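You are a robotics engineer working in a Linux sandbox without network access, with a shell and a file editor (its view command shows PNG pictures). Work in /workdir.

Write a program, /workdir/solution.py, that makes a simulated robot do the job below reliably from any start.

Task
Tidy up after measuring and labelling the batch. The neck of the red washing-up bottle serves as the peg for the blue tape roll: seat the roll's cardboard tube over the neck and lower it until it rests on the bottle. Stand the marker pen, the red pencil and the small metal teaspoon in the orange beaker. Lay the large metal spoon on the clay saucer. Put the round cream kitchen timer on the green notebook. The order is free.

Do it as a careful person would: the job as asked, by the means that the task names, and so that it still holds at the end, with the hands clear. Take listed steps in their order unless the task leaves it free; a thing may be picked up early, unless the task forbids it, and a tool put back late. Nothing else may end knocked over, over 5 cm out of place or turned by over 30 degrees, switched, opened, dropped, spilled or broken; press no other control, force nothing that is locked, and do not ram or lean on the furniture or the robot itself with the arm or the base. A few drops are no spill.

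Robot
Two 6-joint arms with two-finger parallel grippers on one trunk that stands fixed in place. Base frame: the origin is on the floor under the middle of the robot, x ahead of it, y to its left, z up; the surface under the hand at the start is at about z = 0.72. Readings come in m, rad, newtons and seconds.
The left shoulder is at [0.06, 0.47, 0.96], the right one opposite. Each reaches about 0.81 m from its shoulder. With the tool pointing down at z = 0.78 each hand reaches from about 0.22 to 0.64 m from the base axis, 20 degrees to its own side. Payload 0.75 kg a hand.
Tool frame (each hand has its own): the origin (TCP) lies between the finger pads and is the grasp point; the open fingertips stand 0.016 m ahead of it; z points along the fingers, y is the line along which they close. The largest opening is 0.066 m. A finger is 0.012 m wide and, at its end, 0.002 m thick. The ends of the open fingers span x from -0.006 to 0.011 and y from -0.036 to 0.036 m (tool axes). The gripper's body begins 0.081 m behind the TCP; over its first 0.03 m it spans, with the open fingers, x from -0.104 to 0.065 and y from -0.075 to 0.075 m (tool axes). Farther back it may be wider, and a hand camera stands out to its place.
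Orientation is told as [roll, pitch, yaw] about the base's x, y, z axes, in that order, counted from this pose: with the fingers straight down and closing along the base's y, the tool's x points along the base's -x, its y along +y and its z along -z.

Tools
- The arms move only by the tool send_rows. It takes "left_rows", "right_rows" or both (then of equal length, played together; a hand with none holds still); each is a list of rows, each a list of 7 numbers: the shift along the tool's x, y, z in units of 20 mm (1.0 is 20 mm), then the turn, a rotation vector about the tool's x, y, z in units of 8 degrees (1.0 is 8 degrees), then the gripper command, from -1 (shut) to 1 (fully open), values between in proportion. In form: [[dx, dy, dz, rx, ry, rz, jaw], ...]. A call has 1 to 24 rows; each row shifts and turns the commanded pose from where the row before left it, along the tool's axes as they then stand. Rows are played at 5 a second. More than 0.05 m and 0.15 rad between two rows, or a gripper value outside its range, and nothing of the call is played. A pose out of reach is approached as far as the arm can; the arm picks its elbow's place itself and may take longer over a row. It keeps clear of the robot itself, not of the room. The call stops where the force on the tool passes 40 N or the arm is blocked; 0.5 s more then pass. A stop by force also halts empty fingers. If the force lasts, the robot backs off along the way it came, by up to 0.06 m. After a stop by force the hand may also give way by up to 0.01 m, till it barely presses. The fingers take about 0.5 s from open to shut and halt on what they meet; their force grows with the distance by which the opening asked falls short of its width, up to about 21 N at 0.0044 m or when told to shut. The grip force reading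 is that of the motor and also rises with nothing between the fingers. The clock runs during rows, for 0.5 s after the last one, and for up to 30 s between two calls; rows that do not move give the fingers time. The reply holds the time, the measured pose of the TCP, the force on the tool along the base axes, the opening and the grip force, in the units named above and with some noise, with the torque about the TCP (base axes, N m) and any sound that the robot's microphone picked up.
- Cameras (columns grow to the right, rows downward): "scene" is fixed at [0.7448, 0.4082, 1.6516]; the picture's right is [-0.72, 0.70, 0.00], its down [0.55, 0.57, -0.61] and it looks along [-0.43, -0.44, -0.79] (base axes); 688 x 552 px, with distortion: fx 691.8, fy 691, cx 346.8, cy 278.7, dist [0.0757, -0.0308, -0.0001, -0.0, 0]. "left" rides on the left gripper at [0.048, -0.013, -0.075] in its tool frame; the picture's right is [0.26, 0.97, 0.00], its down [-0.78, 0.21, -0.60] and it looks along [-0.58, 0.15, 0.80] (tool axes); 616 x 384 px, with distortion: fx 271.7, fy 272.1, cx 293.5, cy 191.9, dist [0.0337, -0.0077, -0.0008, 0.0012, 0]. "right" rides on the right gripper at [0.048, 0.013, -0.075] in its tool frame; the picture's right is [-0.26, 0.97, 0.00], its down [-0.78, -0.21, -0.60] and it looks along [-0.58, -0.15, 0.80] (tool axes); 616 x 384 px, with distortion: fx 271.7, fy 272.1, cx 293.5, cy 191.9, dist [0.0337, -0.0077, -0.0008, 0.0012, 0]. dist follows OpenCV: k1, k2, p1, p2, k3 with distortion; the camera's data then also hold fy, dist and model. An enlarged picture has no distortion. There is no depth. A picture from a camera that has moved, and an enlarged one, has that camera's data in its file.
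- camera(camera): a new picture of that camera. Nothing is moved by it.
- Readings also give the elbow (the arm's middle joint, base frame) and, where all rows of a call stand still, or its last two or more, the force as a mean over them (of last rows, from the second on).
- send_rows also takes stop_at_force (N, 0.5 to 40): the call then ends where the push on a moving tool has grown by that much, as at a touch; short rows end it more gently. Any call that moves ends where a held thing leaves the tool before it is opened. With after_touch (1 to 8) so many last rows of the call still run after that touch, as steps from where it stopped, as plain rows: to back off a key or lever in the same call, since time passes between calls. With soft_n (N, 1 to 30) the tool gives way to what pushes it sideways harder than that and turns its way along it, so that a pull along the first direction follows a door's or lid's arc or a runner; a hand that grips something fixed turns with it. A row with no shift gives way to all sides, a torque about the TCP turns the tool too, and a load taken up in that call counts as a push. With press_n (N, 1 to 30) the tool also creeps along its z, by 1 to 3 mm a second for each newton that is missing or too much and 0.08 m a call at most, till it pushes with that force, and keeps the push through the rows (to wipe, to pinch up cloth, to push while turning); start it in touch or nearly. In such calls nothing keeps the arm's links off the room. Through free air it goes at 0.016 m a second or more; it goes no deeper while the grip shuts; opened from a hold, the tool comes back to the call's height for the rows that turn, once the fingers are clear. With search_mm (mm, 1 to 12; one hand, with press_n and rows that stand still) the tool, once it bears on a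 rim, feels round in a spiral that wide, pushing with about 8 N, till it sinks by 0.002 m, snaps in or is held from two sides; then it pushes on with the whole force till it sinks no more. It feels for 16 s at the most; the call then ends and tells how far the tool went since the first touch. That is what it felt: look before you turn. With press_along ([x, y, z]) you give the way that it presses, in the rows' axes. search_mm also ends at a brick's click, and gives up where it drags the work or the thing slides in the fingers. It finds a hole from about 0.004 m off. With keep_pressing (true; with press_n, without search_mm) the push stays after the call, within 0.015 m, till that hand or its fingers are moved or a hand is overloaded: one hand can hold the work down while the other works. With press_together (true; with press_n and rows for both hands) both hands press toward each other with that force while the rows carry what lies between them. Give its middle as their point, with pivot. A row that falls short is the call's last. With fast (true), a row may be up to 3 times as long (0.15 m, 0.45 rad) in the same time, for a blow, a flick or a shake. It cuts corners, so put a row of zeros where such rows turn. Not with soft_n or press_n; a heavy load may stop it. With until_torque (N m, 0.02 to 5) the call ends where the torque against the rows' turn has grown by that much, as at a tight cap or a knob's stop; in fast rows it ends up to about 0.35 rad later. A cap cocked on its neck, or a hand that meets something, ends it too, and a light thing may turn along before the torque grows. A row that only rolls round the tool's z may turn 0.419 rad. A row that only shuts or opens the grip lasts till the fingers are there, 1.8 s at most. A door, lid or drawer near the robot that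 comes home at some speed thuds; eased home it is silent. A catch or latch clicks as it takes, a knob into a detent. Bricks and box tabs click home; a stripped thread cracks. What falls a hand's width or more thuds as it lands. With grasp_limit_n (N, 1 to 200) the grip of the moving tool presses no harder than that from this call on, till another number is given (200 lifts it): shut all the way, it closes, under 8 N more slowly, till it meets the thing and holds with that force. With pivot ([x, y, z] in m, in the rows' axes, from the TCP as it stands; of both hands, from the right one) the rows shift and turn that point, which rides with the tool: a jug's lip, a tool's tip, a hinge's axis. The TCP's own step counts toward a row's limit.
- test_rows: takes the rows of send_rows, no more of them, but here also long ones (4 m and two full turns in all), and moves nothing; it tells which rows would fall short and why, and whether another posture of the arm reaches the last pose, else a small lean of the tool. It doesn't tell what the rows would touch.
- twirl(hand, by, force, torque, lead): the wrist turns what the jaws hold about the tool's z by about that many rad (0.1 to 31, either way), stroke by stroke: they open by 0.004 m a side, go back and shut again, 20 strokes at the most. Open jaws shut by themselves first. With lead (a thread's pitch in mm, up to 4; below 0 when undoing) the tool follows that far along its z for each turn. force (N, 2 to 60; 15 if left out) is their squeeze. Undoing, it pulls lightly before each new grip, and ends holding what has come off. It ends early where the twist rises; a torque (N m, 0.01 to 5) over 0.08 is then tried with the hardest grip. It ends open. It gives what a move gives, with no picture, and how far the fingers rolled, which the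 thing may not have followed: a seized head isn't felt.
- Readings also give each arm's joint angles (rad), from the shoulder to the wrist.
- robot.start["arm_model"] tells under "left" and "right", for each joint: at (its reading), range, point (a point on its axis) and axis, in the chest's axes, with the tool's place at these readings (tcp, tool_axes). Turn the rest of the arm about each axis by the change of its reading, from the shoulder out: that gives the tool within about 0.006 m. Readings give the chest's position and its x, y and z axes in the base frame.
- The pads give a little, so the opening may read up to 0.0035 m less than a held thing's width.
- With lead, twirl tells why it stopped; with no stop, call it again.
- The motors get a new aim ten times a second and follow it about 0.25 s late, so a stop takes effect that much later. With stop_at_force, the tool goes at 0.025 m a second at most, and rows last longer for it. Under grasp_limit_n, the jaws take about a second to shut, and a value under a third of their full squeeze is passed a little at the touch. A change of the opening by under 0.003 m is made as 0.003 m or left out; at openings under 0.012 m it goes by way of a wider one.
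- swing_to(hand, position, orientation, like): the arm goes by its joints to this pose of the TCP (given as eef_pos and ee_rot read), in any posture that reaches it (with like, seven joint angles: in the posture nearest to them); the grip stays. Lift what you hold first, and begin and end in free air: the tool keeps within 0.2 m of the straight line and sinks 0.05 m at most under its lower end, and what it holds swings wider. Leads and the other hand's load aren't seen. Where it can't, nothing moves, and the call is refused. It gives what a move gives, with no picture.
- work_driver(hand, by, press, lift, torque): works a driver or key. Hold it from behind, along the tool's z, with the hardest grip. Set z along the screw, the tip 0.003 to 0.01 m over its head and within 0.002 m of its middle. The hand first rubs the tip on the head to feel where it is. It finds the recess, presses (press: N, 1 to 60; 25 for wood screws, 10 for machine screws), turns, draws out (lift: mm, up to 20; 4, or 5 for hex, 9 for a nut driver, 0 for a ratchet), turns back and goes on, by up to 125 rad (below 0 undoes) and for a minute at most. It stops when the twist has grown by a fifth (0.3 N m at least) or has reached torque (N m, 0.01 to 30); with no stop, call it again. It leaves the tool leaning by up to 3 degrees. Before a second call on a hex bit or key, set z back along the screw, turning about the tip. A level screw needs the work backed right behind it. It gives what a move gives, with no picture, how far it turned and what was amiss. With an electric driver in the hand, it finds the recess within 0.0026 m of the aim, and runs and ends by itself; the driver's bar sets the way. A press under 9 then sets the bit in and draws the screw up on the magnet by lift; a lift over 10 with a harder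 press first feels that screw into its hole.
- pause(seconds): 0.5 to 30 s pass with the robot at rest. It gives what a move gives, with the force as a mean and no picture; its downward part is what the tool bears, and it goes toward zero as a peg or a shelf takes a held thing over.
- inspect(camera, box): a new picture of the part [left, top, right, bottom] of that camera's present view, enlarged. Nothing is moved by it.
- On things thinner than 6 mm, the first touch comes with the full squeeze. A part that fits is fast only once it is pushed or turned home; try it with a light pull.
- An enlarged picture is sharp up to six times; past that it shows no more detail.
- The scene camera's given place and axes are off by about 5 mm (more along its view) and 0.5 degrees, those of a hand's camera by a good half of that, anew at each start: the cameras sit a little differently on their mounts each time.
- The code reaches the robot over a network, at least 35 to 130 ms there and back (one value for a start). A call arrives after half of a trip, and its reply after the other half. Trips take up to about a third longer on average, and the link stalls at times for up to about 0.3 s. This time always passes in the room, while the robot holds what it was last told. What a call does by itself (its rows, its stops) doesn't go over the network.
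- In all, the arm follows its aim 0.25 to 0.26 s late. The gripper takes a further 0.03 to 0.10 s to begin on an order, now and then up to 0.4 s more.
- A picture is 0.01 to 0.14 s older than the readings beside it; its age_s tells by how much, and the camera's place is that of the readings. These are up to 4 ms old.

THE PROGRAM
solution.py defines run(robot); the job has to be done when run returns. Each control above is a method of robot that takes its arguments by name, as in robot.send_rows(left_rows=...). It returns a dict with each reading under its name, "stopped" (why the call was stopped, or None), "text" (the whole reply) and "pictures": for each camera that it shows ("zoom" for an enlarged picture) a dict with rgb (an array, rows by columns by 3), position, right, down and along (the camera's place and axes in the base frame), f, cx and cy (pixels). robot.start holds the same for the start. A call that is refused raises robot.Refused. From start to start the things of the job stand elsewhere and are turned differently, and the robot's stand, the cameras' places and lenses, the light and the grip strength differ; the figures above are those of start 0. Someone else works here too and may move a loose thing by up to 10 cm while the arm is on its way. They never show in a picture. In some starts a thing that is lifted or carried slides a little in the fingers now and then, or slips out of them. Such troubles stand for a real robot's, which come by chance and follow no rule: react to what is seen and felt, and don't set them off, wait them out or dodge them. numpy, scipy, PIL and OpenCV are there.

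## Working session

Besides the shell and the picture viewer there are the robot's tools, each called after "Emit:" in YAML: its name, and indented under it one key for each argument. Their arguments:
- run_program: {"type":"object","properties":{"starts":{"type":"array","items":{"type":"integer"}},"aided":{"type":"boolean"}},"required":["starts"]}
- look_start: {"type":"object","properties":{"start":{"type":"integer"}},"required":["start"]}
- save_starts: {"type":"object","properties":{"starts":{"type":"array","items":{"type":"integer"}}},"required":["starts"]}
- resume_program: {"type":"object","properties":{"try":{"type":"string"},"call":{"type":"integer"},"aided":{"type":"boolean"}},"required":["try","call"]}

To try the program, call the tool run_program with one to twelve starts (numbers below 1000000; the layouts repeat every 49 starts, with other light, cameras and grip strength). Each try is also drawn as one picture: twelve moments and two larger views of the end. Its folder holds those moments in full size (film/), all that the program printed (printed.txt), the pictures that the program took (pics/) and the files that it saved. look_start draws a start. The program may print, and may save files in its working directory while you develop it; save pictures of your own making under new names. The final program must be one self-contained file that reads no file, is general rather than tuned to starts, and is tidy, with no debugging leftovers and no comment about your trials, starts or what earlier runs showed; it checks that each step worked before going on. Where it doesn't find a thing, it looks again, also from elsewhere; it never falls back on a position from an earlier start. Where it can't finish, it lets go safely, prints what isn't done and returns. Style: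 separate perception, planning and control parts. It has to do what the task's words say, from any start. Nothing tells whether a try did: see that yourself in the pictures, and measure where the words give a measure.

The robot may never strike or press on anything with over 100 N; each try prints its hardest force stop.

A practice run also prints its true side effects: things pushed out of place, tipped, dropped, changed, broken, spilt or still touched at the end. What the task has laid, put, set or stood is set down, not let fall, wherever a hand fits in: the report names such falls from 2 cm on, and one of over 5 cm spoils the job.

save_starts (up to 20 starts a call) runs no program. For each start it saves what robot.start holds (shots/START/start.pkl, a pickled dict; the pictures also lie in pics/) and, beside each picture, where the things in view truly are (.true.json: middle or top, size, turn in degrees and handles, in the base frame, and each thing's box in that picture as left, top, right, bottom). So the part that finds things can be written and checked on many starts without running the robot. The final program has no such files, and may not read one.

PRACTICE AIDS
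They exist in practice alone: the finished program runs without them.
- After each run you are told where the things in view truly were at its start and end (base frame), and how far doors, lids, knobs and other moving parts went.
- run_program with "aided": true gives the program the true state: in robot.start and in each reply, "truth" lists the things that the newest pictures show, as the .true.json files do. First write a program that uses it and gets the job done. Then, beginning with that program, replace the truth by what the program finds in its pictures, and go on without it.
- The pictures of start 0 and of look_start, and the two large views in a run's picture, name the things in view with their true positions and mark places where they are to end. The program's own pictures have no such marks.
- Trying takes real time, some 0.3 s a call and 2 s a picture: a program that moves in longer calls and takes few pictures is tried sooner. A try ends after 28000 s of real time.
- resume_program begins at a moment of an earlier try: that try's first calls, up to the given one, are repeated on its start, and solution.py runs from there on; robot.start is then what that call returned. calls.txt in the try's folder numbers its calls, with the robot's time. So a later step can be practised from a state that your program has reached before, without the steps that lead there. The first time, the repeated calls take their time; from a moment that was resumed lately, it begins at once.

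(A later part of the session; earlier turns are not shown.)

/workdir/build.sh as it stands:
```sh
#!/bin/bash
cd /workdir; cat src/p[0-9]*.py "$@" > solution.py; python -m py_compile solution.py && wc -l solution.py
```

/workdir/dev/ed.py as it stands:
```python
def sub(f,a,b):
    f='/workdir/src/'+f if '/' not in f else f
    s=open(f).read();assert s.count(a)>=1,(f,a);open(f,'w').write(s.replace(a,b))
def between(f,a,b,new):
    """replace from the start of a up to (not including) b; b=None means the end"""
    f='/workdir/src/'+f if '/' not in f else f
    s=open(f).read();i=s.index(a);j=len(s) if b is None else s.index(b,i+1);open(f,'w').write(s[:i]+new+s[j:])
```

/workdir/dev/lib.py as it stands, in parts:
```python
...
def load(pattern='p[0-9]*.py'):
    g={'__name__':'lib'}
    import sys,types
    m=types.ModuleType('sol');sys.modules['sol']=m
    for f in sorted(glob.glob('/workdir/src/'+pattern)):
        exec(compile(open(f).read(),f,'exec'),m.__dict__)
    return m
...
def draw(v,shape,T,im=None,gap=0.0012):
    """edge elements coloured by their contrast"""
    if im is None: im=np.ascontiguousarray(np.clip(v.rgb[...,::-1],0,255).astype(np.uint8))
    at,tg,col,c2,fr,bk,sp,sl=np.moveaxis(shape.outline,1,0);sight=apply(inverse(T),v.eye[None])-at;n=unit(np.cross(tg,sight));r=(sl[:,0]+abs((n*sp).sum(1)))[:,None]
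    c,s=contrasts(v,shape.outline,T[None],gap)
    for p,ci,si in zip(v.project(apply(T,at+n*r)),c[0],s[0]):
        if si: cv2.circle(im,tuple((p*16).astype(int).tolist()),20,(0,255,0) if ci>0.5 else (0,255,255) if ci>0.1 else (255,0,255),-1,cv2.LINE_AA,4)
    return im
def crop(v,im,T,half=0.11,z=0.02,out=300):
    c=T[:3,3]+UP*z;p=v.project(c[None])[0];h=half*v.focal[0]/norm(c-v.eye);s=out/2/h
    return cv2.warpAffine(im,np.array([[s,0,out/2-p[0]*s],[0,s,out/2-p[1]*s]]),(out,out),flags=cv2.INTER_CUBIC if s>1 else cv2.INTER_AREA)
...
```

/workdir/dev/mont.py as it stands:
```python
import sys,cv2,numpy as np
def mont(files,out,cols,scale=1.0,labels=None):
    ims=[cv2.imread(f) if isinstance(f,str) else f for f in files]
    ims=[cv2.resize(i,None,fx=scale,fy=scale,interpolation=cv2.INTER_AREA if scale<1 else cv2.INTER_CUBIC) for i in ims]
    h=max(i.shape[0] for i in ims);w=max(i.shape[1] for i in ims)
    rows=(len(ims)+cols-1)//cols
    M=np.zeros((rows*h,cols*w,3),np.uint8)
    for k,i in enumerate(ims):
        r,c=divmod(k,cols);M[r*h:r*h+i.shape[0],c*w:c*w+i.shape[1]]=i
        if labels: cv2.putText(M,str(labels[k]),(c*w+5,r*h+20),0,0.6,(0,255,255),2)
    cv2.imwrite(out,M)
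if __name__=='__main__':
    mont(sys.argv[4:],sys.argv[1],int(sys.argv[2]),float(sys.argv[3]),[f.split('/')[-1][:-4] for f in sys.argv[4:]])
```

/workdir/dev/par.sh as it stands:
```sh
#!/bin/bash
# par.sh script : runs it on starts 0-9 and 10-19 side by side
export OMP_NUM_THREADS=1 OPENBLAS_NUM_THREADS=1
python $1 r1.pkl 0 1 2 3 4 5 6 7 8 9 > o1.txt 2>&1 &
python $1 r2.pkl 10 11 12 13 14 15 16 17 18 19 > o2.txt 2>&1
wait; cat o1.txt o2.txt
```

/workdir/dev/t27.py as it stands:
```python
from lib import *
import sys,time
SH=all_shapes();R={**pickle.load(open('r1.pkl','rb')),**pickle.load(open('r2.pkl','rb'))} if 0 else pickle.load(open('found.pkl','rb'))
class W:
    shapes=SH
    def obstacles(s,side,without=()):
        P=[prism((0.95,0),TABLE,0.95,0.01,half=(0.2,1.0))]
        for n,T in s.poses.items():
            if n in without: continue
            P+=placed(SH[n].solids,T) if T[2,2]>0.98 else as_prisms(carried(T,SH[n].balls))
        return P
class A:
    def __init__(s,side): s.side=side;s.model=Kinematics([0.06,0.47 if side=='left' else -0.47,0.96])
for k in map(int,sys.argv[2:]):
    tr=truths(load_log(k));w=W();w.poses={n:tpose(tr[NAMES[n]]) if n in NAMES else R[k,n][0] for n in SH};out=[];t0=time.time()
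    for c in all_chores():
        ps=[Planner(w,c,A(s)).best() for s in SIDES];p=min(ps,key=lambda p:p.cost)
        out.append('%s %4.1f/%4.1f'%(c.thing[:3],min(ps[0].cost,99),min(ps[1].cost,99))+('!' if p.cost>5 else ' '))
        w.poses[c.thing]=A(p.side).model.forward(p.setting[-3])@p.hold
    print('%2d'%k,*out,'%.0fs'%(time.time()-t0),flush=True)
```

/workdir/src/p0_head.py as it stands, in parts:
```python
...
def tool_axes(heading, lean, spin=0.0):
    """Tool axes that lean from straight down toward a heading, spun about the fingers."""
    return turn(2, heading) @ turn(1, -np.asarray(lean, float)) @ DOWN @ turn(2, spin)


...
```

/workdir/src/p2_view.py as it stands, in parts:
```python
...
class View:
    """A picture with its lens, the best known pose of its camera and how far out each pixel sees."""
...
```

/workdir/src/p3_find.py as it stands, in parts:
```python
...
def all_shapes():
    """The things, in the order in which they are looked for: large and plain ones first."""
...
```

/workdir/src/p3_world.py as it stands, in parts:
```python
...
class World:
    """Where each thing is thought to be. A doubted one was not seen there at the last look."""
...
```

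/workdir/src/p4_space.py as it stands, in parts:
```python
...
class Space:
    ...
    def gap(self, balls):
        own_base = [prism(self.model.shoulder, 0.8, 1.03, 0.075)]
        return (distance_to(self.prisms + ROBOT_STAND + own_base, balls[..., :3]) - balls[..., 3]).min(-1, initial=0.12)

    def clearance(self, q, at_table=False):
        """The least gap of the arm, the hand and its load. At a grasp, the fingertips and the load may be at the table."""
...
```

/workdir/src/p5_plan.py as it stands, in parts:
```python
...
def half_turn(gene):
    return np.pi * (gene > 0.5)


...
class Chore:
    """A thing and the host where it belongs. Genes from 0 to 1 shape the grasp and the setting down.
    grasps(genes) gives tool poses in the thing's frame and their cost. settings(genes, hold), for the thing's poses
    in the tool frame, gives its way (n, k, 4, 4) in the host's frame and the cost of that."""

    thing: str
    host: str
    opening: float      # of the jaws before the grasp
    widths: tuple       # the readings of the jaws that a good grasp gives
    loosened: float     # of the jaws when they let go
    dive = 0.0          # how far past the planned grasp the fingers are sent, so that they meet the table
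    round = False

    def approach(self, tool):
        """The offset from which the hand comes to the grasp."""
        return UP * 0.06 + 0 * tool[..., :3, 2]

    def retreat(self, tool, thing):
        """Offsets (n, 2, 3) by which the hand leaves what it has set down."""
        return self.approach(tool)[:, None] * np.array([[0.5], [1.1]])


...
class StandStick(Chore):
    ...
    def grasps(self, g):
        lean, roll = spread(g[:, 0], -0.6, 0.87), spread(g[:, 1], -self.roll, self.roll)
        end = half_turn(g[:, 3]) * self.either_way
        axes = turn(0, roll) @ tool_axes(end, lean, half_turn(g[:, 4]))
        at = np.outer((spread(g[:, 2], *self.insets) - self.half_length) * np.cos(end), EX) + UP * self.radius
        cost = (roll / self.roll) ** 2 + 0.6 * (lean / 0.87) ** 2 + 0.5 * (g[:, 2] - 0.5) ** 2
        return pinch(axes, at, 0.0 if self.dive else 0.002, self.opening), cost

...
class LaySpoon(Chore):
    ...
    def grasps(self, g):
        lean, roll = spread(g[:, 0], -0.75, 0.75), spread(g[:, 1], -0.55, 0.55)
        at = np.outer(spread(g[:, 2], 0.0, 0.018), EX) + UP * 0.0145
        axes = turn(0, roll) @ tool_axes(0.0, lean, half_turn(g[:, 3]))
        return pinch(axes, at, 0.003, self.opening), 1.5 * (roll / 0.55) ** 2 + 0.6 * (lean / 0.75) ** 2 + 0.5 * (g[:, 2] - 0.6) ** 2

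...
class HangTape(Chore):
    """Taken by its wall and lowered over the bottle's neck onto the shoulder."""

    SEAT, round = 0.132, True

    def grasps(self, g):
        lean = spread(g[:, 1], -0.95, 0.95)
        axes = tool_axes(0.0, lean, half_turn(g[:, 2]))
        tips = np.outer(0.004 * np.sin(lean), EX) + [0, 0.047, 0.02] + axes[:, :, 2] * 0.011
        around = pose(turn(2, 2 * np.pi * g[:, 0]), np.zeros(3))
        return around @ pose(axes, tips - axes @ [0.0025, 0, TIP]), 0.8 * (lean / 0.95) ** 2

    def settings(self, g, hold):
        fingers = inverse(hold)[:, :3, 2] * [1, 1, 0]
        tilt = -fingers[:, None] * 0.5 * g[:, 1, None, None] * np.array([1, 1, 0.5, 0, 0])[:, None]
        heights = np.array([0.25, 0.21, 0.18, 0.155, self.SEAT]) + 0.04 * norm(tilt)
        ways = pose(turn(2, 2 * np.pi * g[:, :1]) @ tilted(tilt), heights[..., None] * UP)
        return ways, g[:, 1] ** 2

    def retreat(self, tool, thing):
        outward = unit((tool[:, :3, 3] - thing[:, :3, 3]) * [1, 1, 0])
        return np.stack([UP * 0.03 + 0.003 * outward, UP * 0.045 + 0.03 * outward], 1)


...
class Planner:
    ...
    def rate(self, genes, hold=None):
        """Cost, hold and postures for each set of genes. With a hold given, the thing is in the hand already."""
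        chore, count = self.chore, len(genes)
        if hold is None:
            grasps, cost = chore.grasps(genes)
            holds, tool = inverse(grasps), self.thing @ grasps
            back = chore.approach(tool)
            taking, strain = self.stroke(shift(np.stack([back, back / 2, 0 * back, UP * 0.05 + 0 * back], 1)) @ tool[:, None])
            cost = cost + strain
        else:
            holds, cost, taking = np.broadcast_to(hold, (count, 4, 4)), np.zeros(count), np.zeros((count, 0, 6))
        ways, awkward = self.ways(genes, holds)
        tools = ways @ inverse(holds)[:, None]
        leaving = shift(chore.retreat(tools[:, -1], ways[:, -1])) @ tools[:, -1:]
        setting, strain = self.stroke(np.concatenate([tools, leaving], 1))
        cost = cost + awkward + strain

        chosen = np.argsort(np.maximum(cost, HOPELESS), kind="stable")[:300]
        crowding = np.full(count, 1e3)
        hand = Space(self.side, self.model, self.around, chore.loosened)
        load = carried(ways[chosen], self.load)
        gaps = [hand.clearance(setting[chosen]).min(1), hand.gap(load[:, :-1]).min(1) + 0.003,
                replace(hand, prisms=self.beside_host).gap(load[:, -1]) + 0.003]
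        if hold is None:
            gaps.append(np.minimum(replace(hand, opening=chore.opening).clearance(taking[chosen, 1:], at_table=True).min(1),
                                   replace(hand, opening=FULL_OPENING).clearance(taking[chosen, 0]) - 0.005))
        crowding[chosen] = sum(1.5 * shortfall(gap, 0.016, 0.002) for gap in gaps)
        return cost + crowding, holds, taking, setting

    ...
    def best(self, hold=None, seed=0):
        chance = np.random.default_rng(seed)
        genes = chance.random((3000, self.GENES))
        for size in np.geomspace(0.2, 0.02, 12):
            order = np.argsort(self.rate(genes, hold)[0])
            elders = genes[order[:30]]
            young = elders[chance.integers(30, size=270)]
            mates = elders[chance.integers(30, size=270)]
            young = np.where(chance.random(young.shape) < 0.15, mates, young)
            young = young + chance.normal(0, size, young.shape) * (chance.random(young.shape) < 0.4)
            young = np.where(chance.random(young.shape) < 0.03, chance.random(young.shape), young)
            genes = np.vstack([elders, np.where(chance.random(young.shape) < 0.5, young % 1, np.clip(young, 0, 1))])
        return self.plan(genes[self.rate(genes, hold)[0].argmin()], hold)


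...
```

```bash
cd /workdir/dev; python - <<'E'
from ed import *
sub('p5_plan.py','half_turn(g[:, 2])','half_turn(g[:, 4])')
sub('p5_plan.py','tool_axes(0.0, lean, half_turn(g[:, 3]))','tool_axes(0.0, lean, half_turn(g[:, 4]))')
sub('p5_plan.py','''            order = np.argsort(self.rate(genes, hold)[0])
            elders = genes[order[:30]]
            young = elders[chance.integers(30, size=270)]
            mates = elders[chance.integers(30, size=270)]
''','''            genes = genes[np.argsort(self.rate(genes, hold)[0])]
            kinds = (genes[:, 3:5] > 0.5) @ [1, 2]
            elders = np.vstack([genes[kinds == kind][:8] for kind in range(4)])
            young, mates = elders[chance.integers(len(elders), size=(2, 268))]
''')
sub('p5_plan.py','np.geomspace(0.2, 0.02, 12)','np.geomspace(0.25, 0.02, 16)')
sub('p5_plan.py','''Genes from 0 to 1 shape the grasp and the setting down.''','''Genes from 0 to 1 shape the grasp and the setting down;
    the fourth and fifth choose between half turns.''')
sub('p5_plan.py','''    round = False
''','''    snug = 0.0          # by how much less room than usual the hand has at the host
    round = False
''')
sub('p5_plan.py','SEAT, round = 0.132, True','SEAT, snug, round = 0.132, 0.005, True')
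sub('p5_plan.py','hand.clearance(setting[chosen]).min(1), hand.gap(load[:, :-1]).min(1) + 0.003,','hand.clearance(setting[chosen]).min(1) + chore.snug, hand.gap(load[:, :-1]).min(1) + chore.snug + 0.003,')
E
./par.sh t27.py | cut -c1-110
```

```text
 0 tim 99.0/ 0.2  tap  2.6/ 1.9  spo  0.0/48.6  tea 93.2/ 0.1  mar  3.7/ 1.4  pen  3.8/ 1.0  13s
 1 tim 97.6/ 0.2  tap  1.5/67.8  spo  0.3/87.6  tea 45.9/ 0.3  mar  1.2/ 1.6  pen  0.9/ 0.5  12s
 2 tim 65.6/ 0.2  tap  1.5/ 3.6  spo  1.4/99.0  tea 47.9/ 2.0  mar  0.4/ 0.5  pen  0.3/ 0.2  14s
 3 tim 99.0/ 0.2  tap  1.5/ 4.7  spo  0.2/49.0  tea 74.4/ 0.1  mar  4.6/ 1.7  pen  4.0/ 0.3  12s
 4 tim 99.0/ 0.2  tap  1.6/47.6  spo  0.2/74.7  tea 75.4/ 0.4  mar  2.1/ 1.2  pen 49.3/ 0.3  12s
 5 tim 99.0/ 0.2  tap  1.8/50.0  spo  0.1/99.0  tea  0.1/ 0.1  mar  1.0/ 1.0  pen  0.9/ 0.5  11s
 6 tim 99.0/ 0.2  tap  1.5/47.9  spo  0.4/49.3  tea 87.1/ 0.1  mar  2.7/ 2.1  pen  0.5/ 0.4  12s
 7 tim 99.0/ 0.2  tap  1.6/47.1  spo  0.1/72.6  tea 89.0/ 1.4  mar  1.7/ 2.2  pen 48.1/ 0.5  13s
 8 tim 99.0/ 0.2  tap  1.4/60.1  spo  0.0/87.1  tea 55.1/ 1.6  mar  1.5/ 2.2  pen  0.4/ 0.3  16s
 9 tim 99.0/ 0.2  tap  1.5/71.0  spo  0.0/99.0  tea 48.7/ 0.9  mar  0.6/15.6  pen 17.3/ 1.4  14s
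10 tim 99.0/ 0.2  tap  1.5/47.1  spo  0.3/35.3  tea 77.7/ 0.1  mar  2.7/ 1.4  pen 47.4/ 0.5  13s
11 tim 99.0/ 0.3  tap  1.5/62.8  spo  0.3/81.6  tea 37.3/ 0.1  mar  1.5/ 1.3  pen  0.6/ 0.5  13s
12 tim 93.4/ 0.2  tap  1.4/64.4  spo  0.3/99.0  tea  0.7/ 0.5  mar  2.2/ 1.9  pen  0.5/ 1.0  13s
13 tim 99.0/ 0.3  tap  1.4/ 1.9  spo  0.3/51.5  tea 77.6/ 1.6  mar  2.0/ 0.3  pen 16.1/ 0.3  13s
14 tim 99.0/ 0.2  tap  1.4/ 2.4  spo  0.0/86.4  tea 14.6/ 0.1  mar  3.7/ 1.2  pen  3.6/ 0.7  13s
15 tim 99.0/ 0.3  tap  1.8/ 3.9  spo  0.5/49.3  tea 91.1/ 2.0  mar  5.3/ 0.6  pen 89.0/ 0.5  12s
16 tim 99.0/ 0.2  tap  1.5/53.5  spo  0.0/89.3  tea 76.9/ 0.1  mar  1.4/ 1.4  pen  2.4/ 0.5  13s
17 tim 72.6/ 0.2  tap  1.5/60.4  spo  0.0/92.6  tea 25.4/17.2! mar  0.6/15.6  pen  1.2/ 3.0  14s
18 tim 99.0/ 0.2  tap  1.5/ 1.6  spo  0.4/51.6  tea 99.0/ 0.2  mar 59.0/ 1.7  pen 94.6/ 0.4  14s
19 tim 99.0/ 0.2  tap  1.6/ 1.9  spo  0.4/76.9  tea 99.0/ 2.7  mar 41.9/ 0.4  pen 72.1/ 0.3  15s
```

```bash
cd /workdir; ./build.sh dev/debug.py
```

```text
1872 solution.py
```

Emit:
run_program:
  starts: [1]
  aided: true

```text
start 1: the program ran to its end; ended at 610 s after 375 calls; force stops 0; side effects: none; picture: runs/011_start1/film.png
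truly, at the start (base frame, m): kitchen timer middle [0.533, -0.183, 0.737], turned 143.0 degrees; notebook middle [0.307, -0.311, 0.726], turned -62.0 degrees; spoon middle [0.237, 0.1, 0.729], turned -78.0 degrees; plant saucer middle [0.42, 0.34, 0.734], turned -90.0 degrees; marker pen middle [0.418, 0.051, 0.729], turned 11.0 degrees; orange beaker middle [0.579, 0.025, 0.778], turned 36.0 degrees; pencil middle [0.366, -0.04, 0.724], turned 7.0 degrees; teaspoon middle [0.322, -0.116, 0.727], turned 15.0 degrees; masking tape middle [0.383, 0.179, 0.732], turned -11.0 degrees; washing-up liquid middle [0.591, 0.235, 0.832], turned -136.0 degrees; dial middle [0.533, -0.183, 0.768], turned to 0.0 degrees (shut 0.0, open 355.0); big vinegar bottle middle [0.731, -0.207, 0.913], turned -46.0 degrees
truly, at the end (base frame, m): kitchen timer middle [0.308, -0.313, 0.75], turned -106.0 degrees; notebook middle [0.307, -0.311, 0.726], turned -62.0 degrees; spoon middle [0.387, 0.371, 0.747], turned -28.0 degrees; plant saucer middle [0.42, 0.34, 0.734], turned -90.0 degrees; marker pen middle [0.558, 0.013, 0.792], turned 91.0 degrees; orange beaker middle [0.572, 0.015, 0.778], turned 30.0 degrees; pencil middle [0.581, 0.039, 0.802], turned -168.0 degrees; teaspoon middle [0.58, 0.014, 0.785], turned -136.0 degrees; masking tape middle [0.377, 0.175, 0.732], turned -7.0 degrees; washing-up liquid middle [0.591, 0.235, 0.832], turned -136.0 degrees; dial middle [0.308, -0.313, 0.781], turned to 0.0 degrees (shut 0.0, open 355.0)
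truly, parts that move: dial turns from 0 (shut) to 355 (open) degrees: 0 at the start, 0 to 0 on the way, 0 at the end
no free way for the left arm
the spoon is not in the grip
the marker is not where it was
no free way for the left arm
the spoon is not in the grip
not done: the tape is not on the bottle
not done: the spoon is not on the saucer
```

```bash
cd /workdir; cat runs/011_start1/log.txt | cut -c1-190
```

```text
  17  #0 survey call 12
  18    find bottle fit 0.56 shown 0.9 at 590.7,233.6,0.0 yaw 55  
  18    find beaker fit 0.84 shown 0.8 at 577.4,22.8,0.0 yaw 0  
  19    find timer fit 0.71 shown 0.6 at 529.5,-186.6,0.0 yaw 0  
  19    find tape fit 0.80 shown 0.7 at 380.9,178.2,0.0 yaw 0  
  20    find saucer fit 0.94 shown 1.0 at 418.5,339.2,0.0 yaw 0  
  20    find notebook fit 0.87 shown 1.1 at 302.9,-316.7,0.0 yaw 117  
  21    find marker fit 0.62 shown 0.6 at 415.5,55.1,0.0 yaw 14  
  21    find pencil fit 0.55 shown 0.8 at 363.2,-40.2,0.0 yaw 6  
  22    find spoon fit 0.80 shown 1.1 at 232.5,98.3,0.0 yaw -77  
  23    find teaspoon fit 0.80 shown 1.0 at 316.9,-119.4,0.0 yaw 14  
 155  #1 survey call 63
 156    find bottle fit 0.68 shown 3.6 at 591.9,231.6,0.0 yaw 52  
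 157    find vinegar fit 0.82 shown 1.4 at 736.2,-213.9,0.0 yaw 0  
 158    find basin fit 0.79 shown 2.7 at 675.1,-491.2,0.0 yaw 0  
 159    find beaker fit 0.79 shown 3.1 at 579.3,21.5,0.0 yaw 0  
 160    find timer fit 0.63 shown 3.1 at 532.1,-186.5,0.0 yaw 0  
 160    find tape fit 0.80 shown 2.9 at 383.8,176.5,0.0 yaw 0  
 161    find saucer fit 0.84 shown 2.5 at 421.2,337.0,0.0 yaw 0  
 162    find notebook fit 0.91 shown 4.9 at 306.8,-315.8,0.0 yaw 117  
 163    find marker fit 0.81 shown 2.6 at 418.4,49.4,0.0 yaw 10  
 164    find pencil fit 0.70 shown 3.8 at 366.3,-42.3,0.0 yaw 7  
 165    find spoon fit 0.72 shown 3.1 at 236.3,97.6,0.0 yaw -77  
 166    find teaspoon fit 0.76 shown 4.4 at 321.4,-118.2,0.0 yaw 14  
 167 PLAN timer right 0.2 [0.09 0.64 0.06 1.   0.44]
 184  #2 glance call 67
 184    track timer fit 0.64 shown 1.3 at 531.8,-186.5,0.0 yaw 0 moved 0.3 
 185    jaws 66.0 -> 65.9 F [-5.9, -5.9, 6.8] z 70.8
 188    close_in 0.028 call 70 tcp 510.6,-198.1,47.0 F [3.1, -0.4, 4.1] w 65.9 miss -0.2,-1.1,27.8
 190  #3 glance call 72
 190    track timer fit 0.51 shown 1.2 at 532.4,-185.8,0.0 yaw 0 moved 0.7 
 194    close_in 0.008 call 75 tcp 523.6,-191.2,32.7 F [0.0, -0.3, -4.3] w 65.9 miss -0.2,0.1,7.9
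 195    close_in -0.0 call 76 tcp 528.9,-188.3,27.9 F [-10.4, -5.0, 6.7] w 65.9 miss 0.8,0.4,0.3
 197    jaws 0.0 -> 61.0 F [-5.5, -2.1, 7.2] z 27.9
 199    take  call 78 tcp 525.0,-190.6,66.9 F [12.1, 7.8, -13.8] w 61.0 [0.529, -0.185, 0.776] 1
 212    in hand fit 0.53 shown 0.6 shift -0.4,0.4,0.7 swing 0.7
 212  #4 glance call 82
 219    in hand fit 0.38 shown 0.7 shift -0.0,0.8,0.3 swing 0.5
 219  #5 glance call 86
 223    jaws 66.0 -> 65.9 F [-5.8, -2.1, 4.8] z 41.9
 226    set_down  call 89 tcp 346.5,-345.7,85.1 F [-2.0, 1.0, -9.7] w 65.9 [0.308, -0.313, 0.75] 0
 237  #6 survey call 99
 237    track bottle fit 0.58 shown 0.9 at 593.2,231.9,0.0 yaw 94 moved 2.9 
 237    confirm timer fit 0.51 shown 0.6 at 306.4,-314.3,13.6 yaw 109 moved 1.7 
 237    track pencil fit 0.54 shown 0.8 at 366.2,-39.8,0.0 yaw 7 moved 3.0 
 237    track teaspoon fit 0.80 shown 1.0 at 322.6,-117.3,0.0 yaw 16 moved 2.6 
 239 PLAN tape left 1.5 [0.33 0.07 0.03 0.53 0.62]
 250  #7 glance call 103
 250    track tape fit 0.86 shown 1.0 at 384.0,176.8,0.0 yaw 0 moved 0.4 
 250    track pencil fit 0.82 shown 0.5 at 366.0,-42.0,0.0 yaw 8 moved 2.2 
 251    track teaspoon fit 0.63 shown 0.7 at 309.7,-18.9,0.0 yaw 1 moved 2.1 
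 253    jaws 36.0 -> 35.9 F [2.3, -0.6, 4.2] z 86.6
 254    close_in 0.028 call 105 tcp 343.8,152.1,52.9 F [-4.4, 4.7, 8.7] w 35.9 miss 20.4,0.1,18.7
 257  #8 glance call 107
 257    track tape fit 0.84 shown 1.1 at 383.8,176.7,0.0 yaw 0 moved 0.2 
 257    track marker fit 0.65 shown 0.9 at 418.1,53.4,0.0 yaw 15 moved 7.9 
 258    track teaspoon fit 0.64 shown 0.8 at 331.3,4.8,0.0 yaw -131 moved 174.7 
 261    close_in 0.008 call 109 tcp 343.5,151.6,32.8 F [-8.1, 5.8, 7.6] w 35.9 miss 5.7,0.5,5.0
 265    close_in -0.0 call 114 tcp 343.8,152.1,24.9 F [-5.8, 4.9, -6.3] w 35.9 miss -0.3,-0.0,-0.2
 266    jaws 0.0 -> 17.0 F [-2.0, 1.6, -0.5] z 25.6
 268    take  call 116 tcp 343.4,153.5,72.1 F [6.6, -7.8, -15.3] w 17.0 [0.38, 0.18, 0.78] 0
 269    ! set_down Trouble no free way for the left arm
 271    jaws 24.0 -> 24.0 F [3.7, -4.5, -12.5] z 72.9
 280    jaws 66.0 -> 65.9 F [1.6, 0.1, -7.3] z 357.5
 286  #9 survey call 129
 286    confirm timer fit 0.53 shown 0.5 at 307.9,-314.4,14.4 yaw 111 moved 1.6 
 286    track tape fit 0.82 shown 0.7 at 383.2,177.0,0.0 yaw 0 moved 0.7 
 286    track pencil fit 0.64 shown 0.6 at 366.9,-40.1,0.0 yaw 5 moved 5.0 
 287    track teaspoon fit 0.80 shown 1.0 at 323.7,-117.3,0.0 yaw 18 moved 174.2 
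 288 PLAN spoon left 0.3 [0.39 0.29 0.67 0.64 0.19]
 299  #10 glance call 133
 299    track pencil fit 0.59 shown 0.8 at 366.5,-41.5,0.0 yaw 9 moved 4.2 
 299    track spoon fit 0.73 shown 1.6 at 236.7,96.6,0.0 yaw -77 moved 1.2 
 299    track teaspoon fit 0.73 shown 0.4 at 322.7,-118.7,0.0 yaw 16 moved 2.7 
 301    jaws 24.0 -> 23.5 F [-8.2, 16.0, 1.6] z 82.3
 302    close_in 0.028 call 136 tcp 242.4,80.2,49.6 F [2.0, -5.0, 4.3] w 23.5 miss -4.4,6.1,26.6
 304  #11 glance call 138
 305    track spoon fit 0.73 shown 1.4 at 236.7,95.6,0.0 yaw -77 moved 1.1 
 306    close_in 0.008 call 139 tcp 243.1,79.9,30.1 F [-7.8, 15.2, 6.0] w 23.5 miss -1.9,1.0,7.9
 308    close_in -0.0 call 142 tcp 241.3,79.5,22.0 F [6.1, -10.9, -6.6] w 23.5 miss -0.4,1.0,-0.3
 310    jaws 0.0 -> 1.6 F [4.3, -8.4, -0.9] z 22.3
 312    take  call 144 tcp 240.2,80.9,68.5 F [-1.7, 1.8, -9.6] w 1.6 [0.238, 0.103, 0.782] 79
 319    in hand fit 0.51 shown 0.8 shift -3.1,0.2,-9.7 swing -1.1
 319  #12 glance call 147
 326    in hand fit 0.49 shown 0.8 shift 0.9,-0.1,0.2 swing -0.1
 326  #13 glance call 153
 332    ! set_down Trouble the spoon is not in the grip
 333    jaws 22.0 -> 20.8 F [-11.2, -0.2, 19.4] z 26.2
 341    jaws 66.0 -> 65.6 F [7.4, -1.8, 6.5] z 357.8
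 346  #14 survey call 169
 347    confirm timer fit 0.52 shown 0.5 at 306.4,-317.3,12.3 yaw 111 moved 4.5 
 347    track pencil fit 0.53 shown 0.8 at 366.3,-40.7,0.0 yaw 6 moved 3.4 
 347    track spoon fit 0.75 shown 0.4 at 400.1,373.7,46.0 yaw -31 moved 15.5 
 349 PLAN teaspoon right 0.2 [0.49 0.46 0.06 0.75 0.16]
 359  #15 glance call 173
 360    track pencil fit 0.69 shown 1.2 at 366.4,-42.7,0.0 yaw 7 moved 2.7 
 360    track teaspoon fit 0.78 shown 2.0 at 323.7,-117.5,0.0 yaw 17 moved 1.0 
 360    jaws 24.0 -> 23.8 F [-2.5, -6.4, 3.3] z 77.9
 364    close_in 0.028 call 179 tcp 267.8,-135.0,44.0 F [2.4, 5.9, -8.4] w 23.8 miss 3.1,1.0,26.9
 366  #16 glance call 181
 367    track teaspoon fit 0.80 shown 2.0 at 322.4,-117.8,0.0 yaw 16 moved 1.5 
 369    close_in 0.008 call 183 tcp 266.3,-134.6,24.8 F [1.7, 1.8, 6.0] w 23.8 miss 0.6,0.7,7.8
 370    close_in -0.003 call 184 tcp 266.8,-132.7,16.7 F [-8.6, -16.6, 15.4] w 23.0 miss 0.7,-1.0,-0.3
 371    jaws 0.0 -> 8.1 F [-4.6, -6.5, 11.7] z 16.9
 373    take  call 186 tcp 267.9,-131.2,61.6 F [0.1, -1.7, -10.5] w 8.1 [0.323, -0.113, 0.772] 3
 387    in hand fit 0.79 shown 0.8 shift -1.0,-0.9,1.7 swing 1.0
 387  #17 glance call 190
 387    track beaker fit 0.62 shown 0.9 at 577.3,20.9,0.0 yaw 0 moved 2.3 
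 388    track marker fit 0.83 shown 0.5 at 418.5,48.8,0.0 yaw 9 moved 6.5 
 388    track pencil fit 0.55 shown 0.5 at 366.2,-40.2,0.0 yaw 5 moved 3.6 
 399    in hand fit 0.55 shown 1.0 shift 2.4,-3.2,21.2 swing 14.5
 399  #18 glance call 195
 399    track saucer fit 0.49 shown 0.2 at 420.9,337.2,0.0 yaw 0 moved 0.0 
 424    jaws 20.0 -> 20.0 F [0.9, 2.0, -6.2] z 147.6
 426    set_down  call 201 tcp 579.5,13.8,208.1 F [-0.8, -0.8, -9.2] w 20.0 [0.573, 0.011, 0.785] 62
 434    jaws 66.0 -> 65.6 F [5.9, -3.7, 4.0] z 358.0
 439  #19 survey call 212
 439    track beaker fit 0.79 shown 0.8 at 565.7,4.7,0.0 yaw 0 moved 18.9 
 439    confirm timer fit 0.52 shown 0.5 at 307.4,-315.6,14.1 yaw 111 moved 3.1 
 440    track pencil fit 0.54 shown 0.8 at 366.3,-40.8,0.0 yaw 6 moved 1.1 
 440    track spoon fit 0.74 shown 0.4 at 402.2,377.4,46.2 yaw -28 moved 5.0 
 440    confirm teaspoon fit 0.86 shown 0.4 at 577.2,12.4,62.6 yaw -92 moved 32.1 
 443 PLAN marker right 0.8 [0.73 0.59 0.   0.31 0.29]
 455  #20 glance call 216
 456    track bottle fit 0.42 shown 0.5 at 591.2,229.9,0.0 yaw 56 moved 0.0 DOUBT
 457    track marker fit 0.40 shown 1.1 at 454.9,103.7,0.0 yaw 20 moved 0.0 DOUBT
 457    ! take Trouble the marker is not where it was
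 459    jaws 30.0 -> 29.7 F [0.1, 0.2, 3.2] z 81.7
 468    jaws 66.0 -> 65.6 F [5.0, -3.9, 6.5] z 357.4
 473  #21 survey call 229
 474    confirm timer fit 0.50 shown 0.6 at 310.0,-312.3,15.9 yaw 100 moved 7.4 
 474    track marker fit 0.82 shown 0.6 at 455.3,99.1,0.0 yaw 15 moved 62.0 
 474    track pencil fit 0.53 shown 0.8 at 366.2,-40.0,0.0 yaw 7 moved 2.1 
 474    track spoon fit 0.75 shown 0.4 at 403.4,380.5,46.3 yaw -25 moved 4.2 
 475    confirm teaspoon fit 0.81 shown 0.5 at 577.8,14.0,64.6 yaw -94 moved 2.6 
 478 PLAN pencil right 0.0 [0.37 0.49 0.4  0.44 0.88]
 491  #22 glance call 233
 491    track beaker fit 0.82 shown 0.3 at 564.2,4.1,0.0 yaw 0 moved 2.0 
 491    track pencil fit 0.64 shown 1.2 at 366.2,-42.5,0.0 yaw 7 moved 2.5 
 492    jaws 24.0 -> 23.8 F [-1.6, -1.9, 3.3] z 77.5
 493    close_in 0.028 call 236 tcp 312.8,-48.8,44.1 F [-12.0, -14.0, 3.7] w 23.8 miss 0.6,0.5,27.6
 496  #23 glance call 238
 496    track pencil fit 0.70 shown 1.3 at 366.6,-42.7,0.0 yaw 7 moved 0.4 
 497    close_in 0.008 call 240 tcp 312.1,-49.4,24.0 F [-8.0, -14.4, 5.6] w 23.8 miss 0.6,0.3,7.5
 498    close_in -0.003 call 241 tcp 312.4,-48.5,16.4 F [-7.9, -12.6, 8.7] w 23.5 miss -0.2,1.1,-0.1
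 499    jaws 0.0 -> 5.9 F [-8.1, -13.5, 7.6] z 16.4
 501    take  call 243 tcp 311.5,-49.2,60.7 F [1.4, 1.3, -9.2] w 5.9 [0.365, -0.04, 0.768] 1
 510    in hand fit 0.84 shown 0.8 shift 1.3,-0.4,-0.4 swing 0.2
 510  #24 glance call 247
 517    in hand fit 0.49 shown 0.8 shift -1.7,-0.4,2.1 swing 0.5
 517  #25 glance call 251
 520    jaws 20.0 -> 19.7 F [1.5, 0.5, 4.4] z 147.7
 522    set_down  call 254 tcp 539.6,23.9,207.3 F [13.2, 13.5, -10.3] w 19.7 [0.57, 0.025, 0.799] 60
 531    jaws 66.0 -> 65.9 F [8.7, -3.9, 6.1] z 357.7
 536  #26 survey call 265
 536    confirm timer fit 0.51 shown 0.5 at 309.3,-309.8,19.1 yaw 111 moved 7.3 
 536    confirm pencil fit 0.54 shown 0.4 at 576.1,21.4,79.8 yaw -107 moved 41.8 
 537    confirm teaspoon fit 0.76 shown 0.6 at 590.4,7.0,69.9 yaw -98 moved 15.4 
 540 PLAN tape left 1.4 [0.34 0.06 0.71 0.5  0.9 ]
 553  #27 glance call 269
 553    track tape fit 0.86 shown 1.0 at 383.4,176.8,0.0 yaw 0 moved 0.3 
 553    track marker fit 0.66 shown 1.0 at 454.6,103.5,0.0 yaw 20 moved 5.6 
 554    jaws 36.0 -> 35.6 F [1.8, -0.7, 5.8] z 86.8
 557    close_in 0.028 call 273 tcp 343.5,151.2,52.7 F [-6.6, 4.9, 8.0] w 35.6 miss 20.3,0.2,18.5
 560  #28 glance call 275
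 560    track tape fit 0.85 shown 1.1 at 383.4,176.8,0.0 yaw 0 moved 0.0 
 563    close_in 0.008 call 279 tcp 344.9,151.3,33.5 F [0.1, 2.6, -9.7] w 35.6 miss 6.6,-0.8,5.1
 565    close_in -0.0 call 282 tcp 343.5,151.5,24.6 F [-6.7, 4.7, 7.8] w 35.6 miss -0.6,0.2,-0.2
 566    jaws 0.0 -> 17.0 F [-5.6, 5.2, 10.7] z 24.7
 569    take  call 284 tcp 344.1,152.1,71.3 F [7.0, -8.1, -14.1] w 17.0 [0.381, 0.18, 0.78] 0
 571    ! set_down Trouble no free way for the left arm
 574    jaws 24.0 -> 24.0 F [7.8, -6.3, -12.8] z 72.7
 583    jaws 66.0 -> 65.9 F [0.5, 0.7, -8.3] z 357.0
 589  #29 survey call 297
 589    confirm timer fit 0.51 shown 0.5 at 310.8,-310.9,17.6 yaw 110 moved 2.1 
 589    track tape fit 0.82 shown 0.7 at 377.6,172.9,0.0 yaw 0 moved 7.0 
 589    confirm pencil fit 0.61 shown 0.4 at 573.5,23.5,76.8 yaw -137 moved 23.6 
 590    confirm teaspoon fit 0.63 shown 0.5 at 568.6,13.4,63.1 yaw -100 moved 23.9 
 591 PLAN spoon left 0.0 [0.5  0.5  0.6  0.66 0.05]
 600  #30 glance call 301
 600    track spoon fit 0.64 shown 0.5 at 402.6,379.2,46.3 yaw -26 moved 2.0 
 601    jaws 24.0 -> 24.3 F [-11.6, 4.5, 1.7] z 121.6
 603    close_in 0.028 call 304 tcp 417.1,371.7,90.7 F [3.5, -2.2, 4.3] w 24.3 miss -3.4,-1.3,27.2
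 605  #31 glance call 306
 606    track spoon fit 0.65 shown 0.6 at 402.6,378.3,46.2 yaw -27 moved 1.7 
 607    close_in 0.008 call 307 tcp 416.7,370.7,72.2 F [3.5, -0.2, 5.5] w 24.3 miss -1.3,-0.7,8.9
 609    close_in -0.0 call 310 tcp 417.1,370.6,63.1 F [14.3, -6.3, -6.4] w 24.3 miss 0.5,-0.4,0.1
 610    jaws 0.0 -> 0.0 F [10.7, -4.0, -7.9] z 63.3
 610    ! take Trouble the spoon is not in the grip
 611    jaws 22.0 -> 21.9 F [10.7, -3.9, -8.0] z 63.4
 619    jaws 66.0 -> 65.6 F [6.6, -2.0, 5.5] z 357.8
 625  #32 survey call 324
 625    confirm timer fit 0.52 shown 0.5 at 309.0,-311.7,16.2 yaw 111 moved 2.7 
 625    track marker fit 0.82 shown 0.6 at 455.1,99.0,0.0 yaw 15 moved 5.9 
 625    confirm pencil fit 0.56 shown 0.6 at 578.1,17.3,81.5 yaw -103 moved 28.4 
 625    track spoon fit 0.74 shown 0.4 at 403.1,378.2,46.1 yaw -27 moved 0.6 
 626    confirm teaspoon fit 0.86 shown 0.6 at 584.3,3.1,73.5 yaw -119 moved 22.2 
 629 PLAN marker left 0.8 [0.61 0.66 0.01 0.48 0.7 ]
 644  #33 glance call 328
 644    track marker fit 0.68 shown 0.9 at 455.5,100.5,0.0 yaw 16 moved 1.9 
 645    jaws 34.0 -> 33.8 F [-5.9, 10.2, 4.3] z 81.5
 647    close_in 0.028 call 330 tcp 391.3,80.4,48.0 F [-10.7, 16.3, 5.2] w 33.8 miss -6.8,3.3,26.7
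 649  #34 glance call 332
 649    track marker fit 0.72 shown 0.9 at 455.5,100.6,0.0 yaw 16 moved 0.3 
 654    close_in 0.008 call 338 tcp 392.6,80.8,28.7 F [8.0, -11.8, -9.5] w 33.8 miss -2.9,0.7,7.9
 655    close_in -0.0 call 340 tcp 391.8,81.0,19.6 F [-2.4, 3.7, 4.9] w 33.8 miss 0.4,0.0,-0.5
 656    jaws 0.0 -> 15.4 F [0.8, -0.7, 3.5] z 19.6
 658    take  call 342 tcp 391.5,82.7,66.9 F [0.0, 1.8, -8.9] w 15.4 [0.454, 0.103, 0.776] 37
 669    in hand fit 0.57 shown 0.7 shift -0.6,0.2,2.6 swing 1.4
 669  #35 glance call 346
 677    in hand fit 0.52 shown 0.7 shift -0.1,-0.7,-2.9 swing -0.1
 677  #36 glance call 351
 678    track beaker fit 0.61 shown 0.9 at 571.8,12.3,0.0 yaw 0 moved 9.4 
 685    in hand fit 0.52 shown 0.7 shift -1.6,0.5,2.7 swing 0.7
 685  #37 glance call 355
 695    in hand fit 0.43 shown 0.7 shift 1.0,-0.4,-2.0 swing 0.4
 695  #38 glance call 361
 695    track bottle fit 0.74 shown 0.8 at 591.7,230.5,0.0 yaw 60 moved 2.9 
 700    jaws 30.0 -> 30.5 F [-11.3, 10.7, 5.0] z 140.9
 702    set_down  call 364 tcp 548.1,10.2,199.9 F [-1.6, 2.0, -8.8] w 30.5 [0.558, 0.013, 0.792] 81
 708    jaws 66.0 -> 65.9 F [4.6, 2.4, 2.9] z 357.3
 713  #39 survey call 375
 714    track bottle fit 0.60 shown 0.9 at 591.4,231.1,0.0 yaw 56 moved 2.8 
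 714    track beaker fit 0.66 shown 0.7 at 570.7,9.9,0.0 yaw 0 moved 2.6 
 714    confirm timer fit 0.52 shown 0.5 at 309.5,-311.6,16.7 yaw 112 moved 1.0 
 714    confirm marker fit 0.60 shown 0.3 at 575.3,21.7,64.5 yaw -101 moved 44.9 
 714    confirm pencil fit 0.55 shown 0.4 at 588.1,27.2,82.7 yaw -143 moved 33.6 
 714    confirm teaspoon fit 0.87 shown 0.7 at 565.1,21.0,65.8 yaw -106 moved 28.6 
 714 end, calls 375
```

View /workdir/runs/011_start1/film.png

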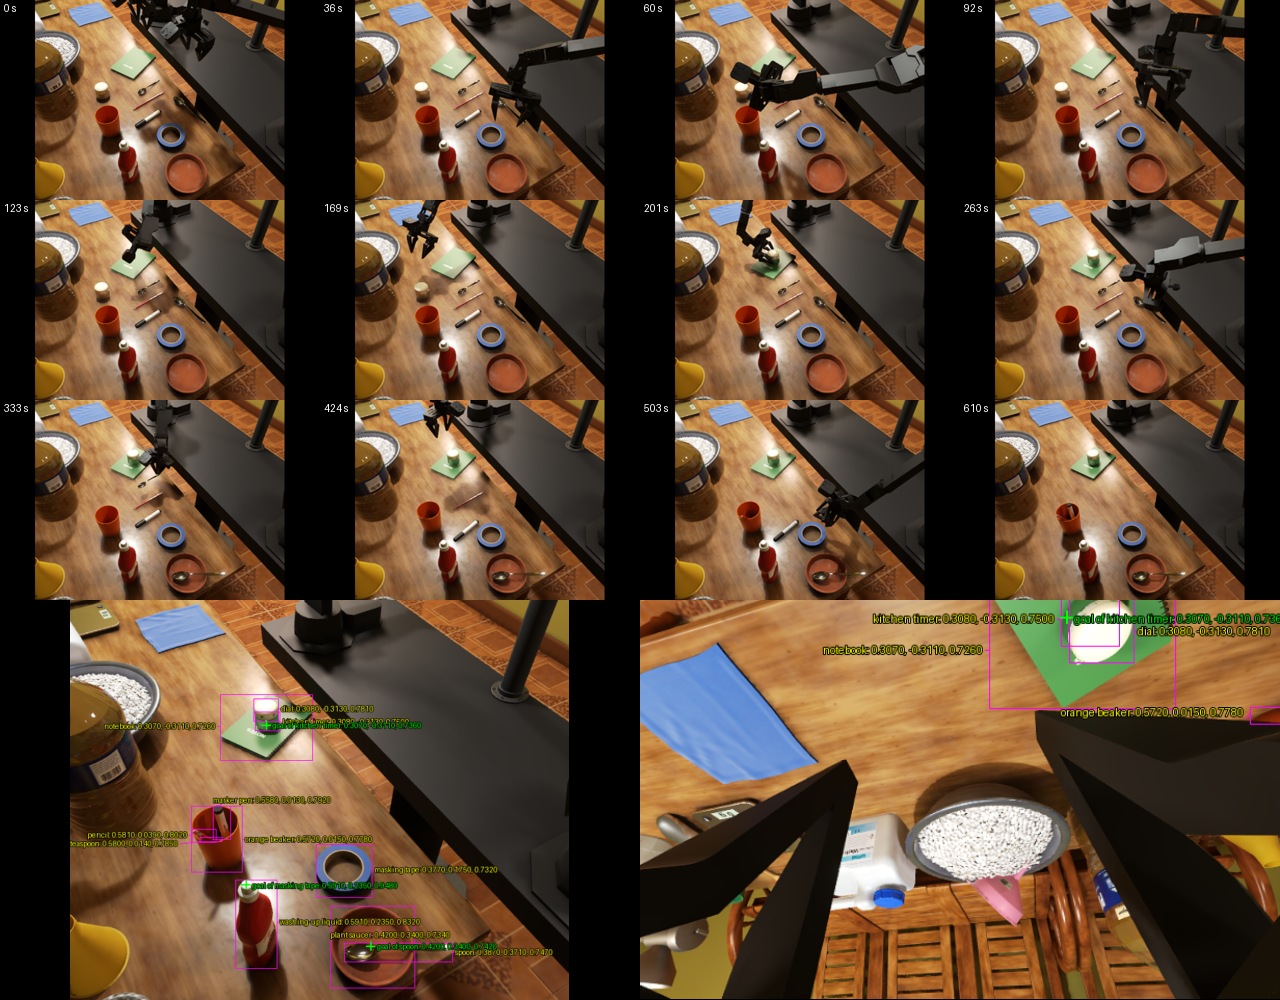

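```bash
cd /workdir/dev; cat >> lib.py <<'E'
def load_dump(run):
    run=glob.glob('/workdir/runs/%s*'%run)[0] if isinstance(run,str) else run
    return pickle.load(open(run+'/dump.pkl','rb'))
def unpack(p):
    rgb=cv2.imdecode(p['rgb'],1);v=View(dict(rgb=rgb,f=p['focal'][0],fy=p['focal'][1],cx=p['centre'][0],cy=p['centre'][1],dist=p['lens']),p['T'],p['source'])
    v.range=cv2.imdecode(p['mask'],0).astype(np.float32)*9;return v
def world_of(e,after=False):
    w=World();w.poses=dict(e['after' if after else 'poses']);w.hosts=dict(e['hosts']);w.doubted=set(e['doubted']);w.unexplored=set();return w
def plain(v): return np.ascontiguousarray(np.clip(v.rgb[...,::-1],0,255).astype(np.uint8))
E
cat > show.py <<'E'
"""show.py run:dump:thing[:half[:p]] ...  -> m.png (p = plain, without outlines)"""
from lib import *
import sys
SH=all_shapes();ims=[];lab=[];C={}
for a in sys.argv[1:]:
    run,ns,name,*r=a.split(':')
    if run not in C: C[run]=load_dump(run)
    for n in map(int,ns.split(',')):
        e=C[run][n];P=e.get('after',e['poses']);T=P.get(name,e['poses'].get(name))
        for p in e['views'][:2]:
            v=unpack(p);im=plain(v)
            if len(r)<2:
                for m in [name]+[g for g,h in e['hosts'].items() if h==name]:
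                    if m in P: draw(v,SH[m],P[m],im)
            hand=v.source[0]!='scene'
            ims.append(cv2.resize(im[:,116:500],(400,400)) if hand else crop(v,im,T,float(r[0]) if r else 0.11,SH[name].height*0.6,400));lab.append('%s#%d'%(run,n))
mont(ims,'m.png',min(4,len(ims)),1,lab)
E
python show.py 011:11,12,13:spoon:0.12:p 011:17,18:teaspoon 011:19,39:beaker:0.09:p
```

```text
(no output)
```

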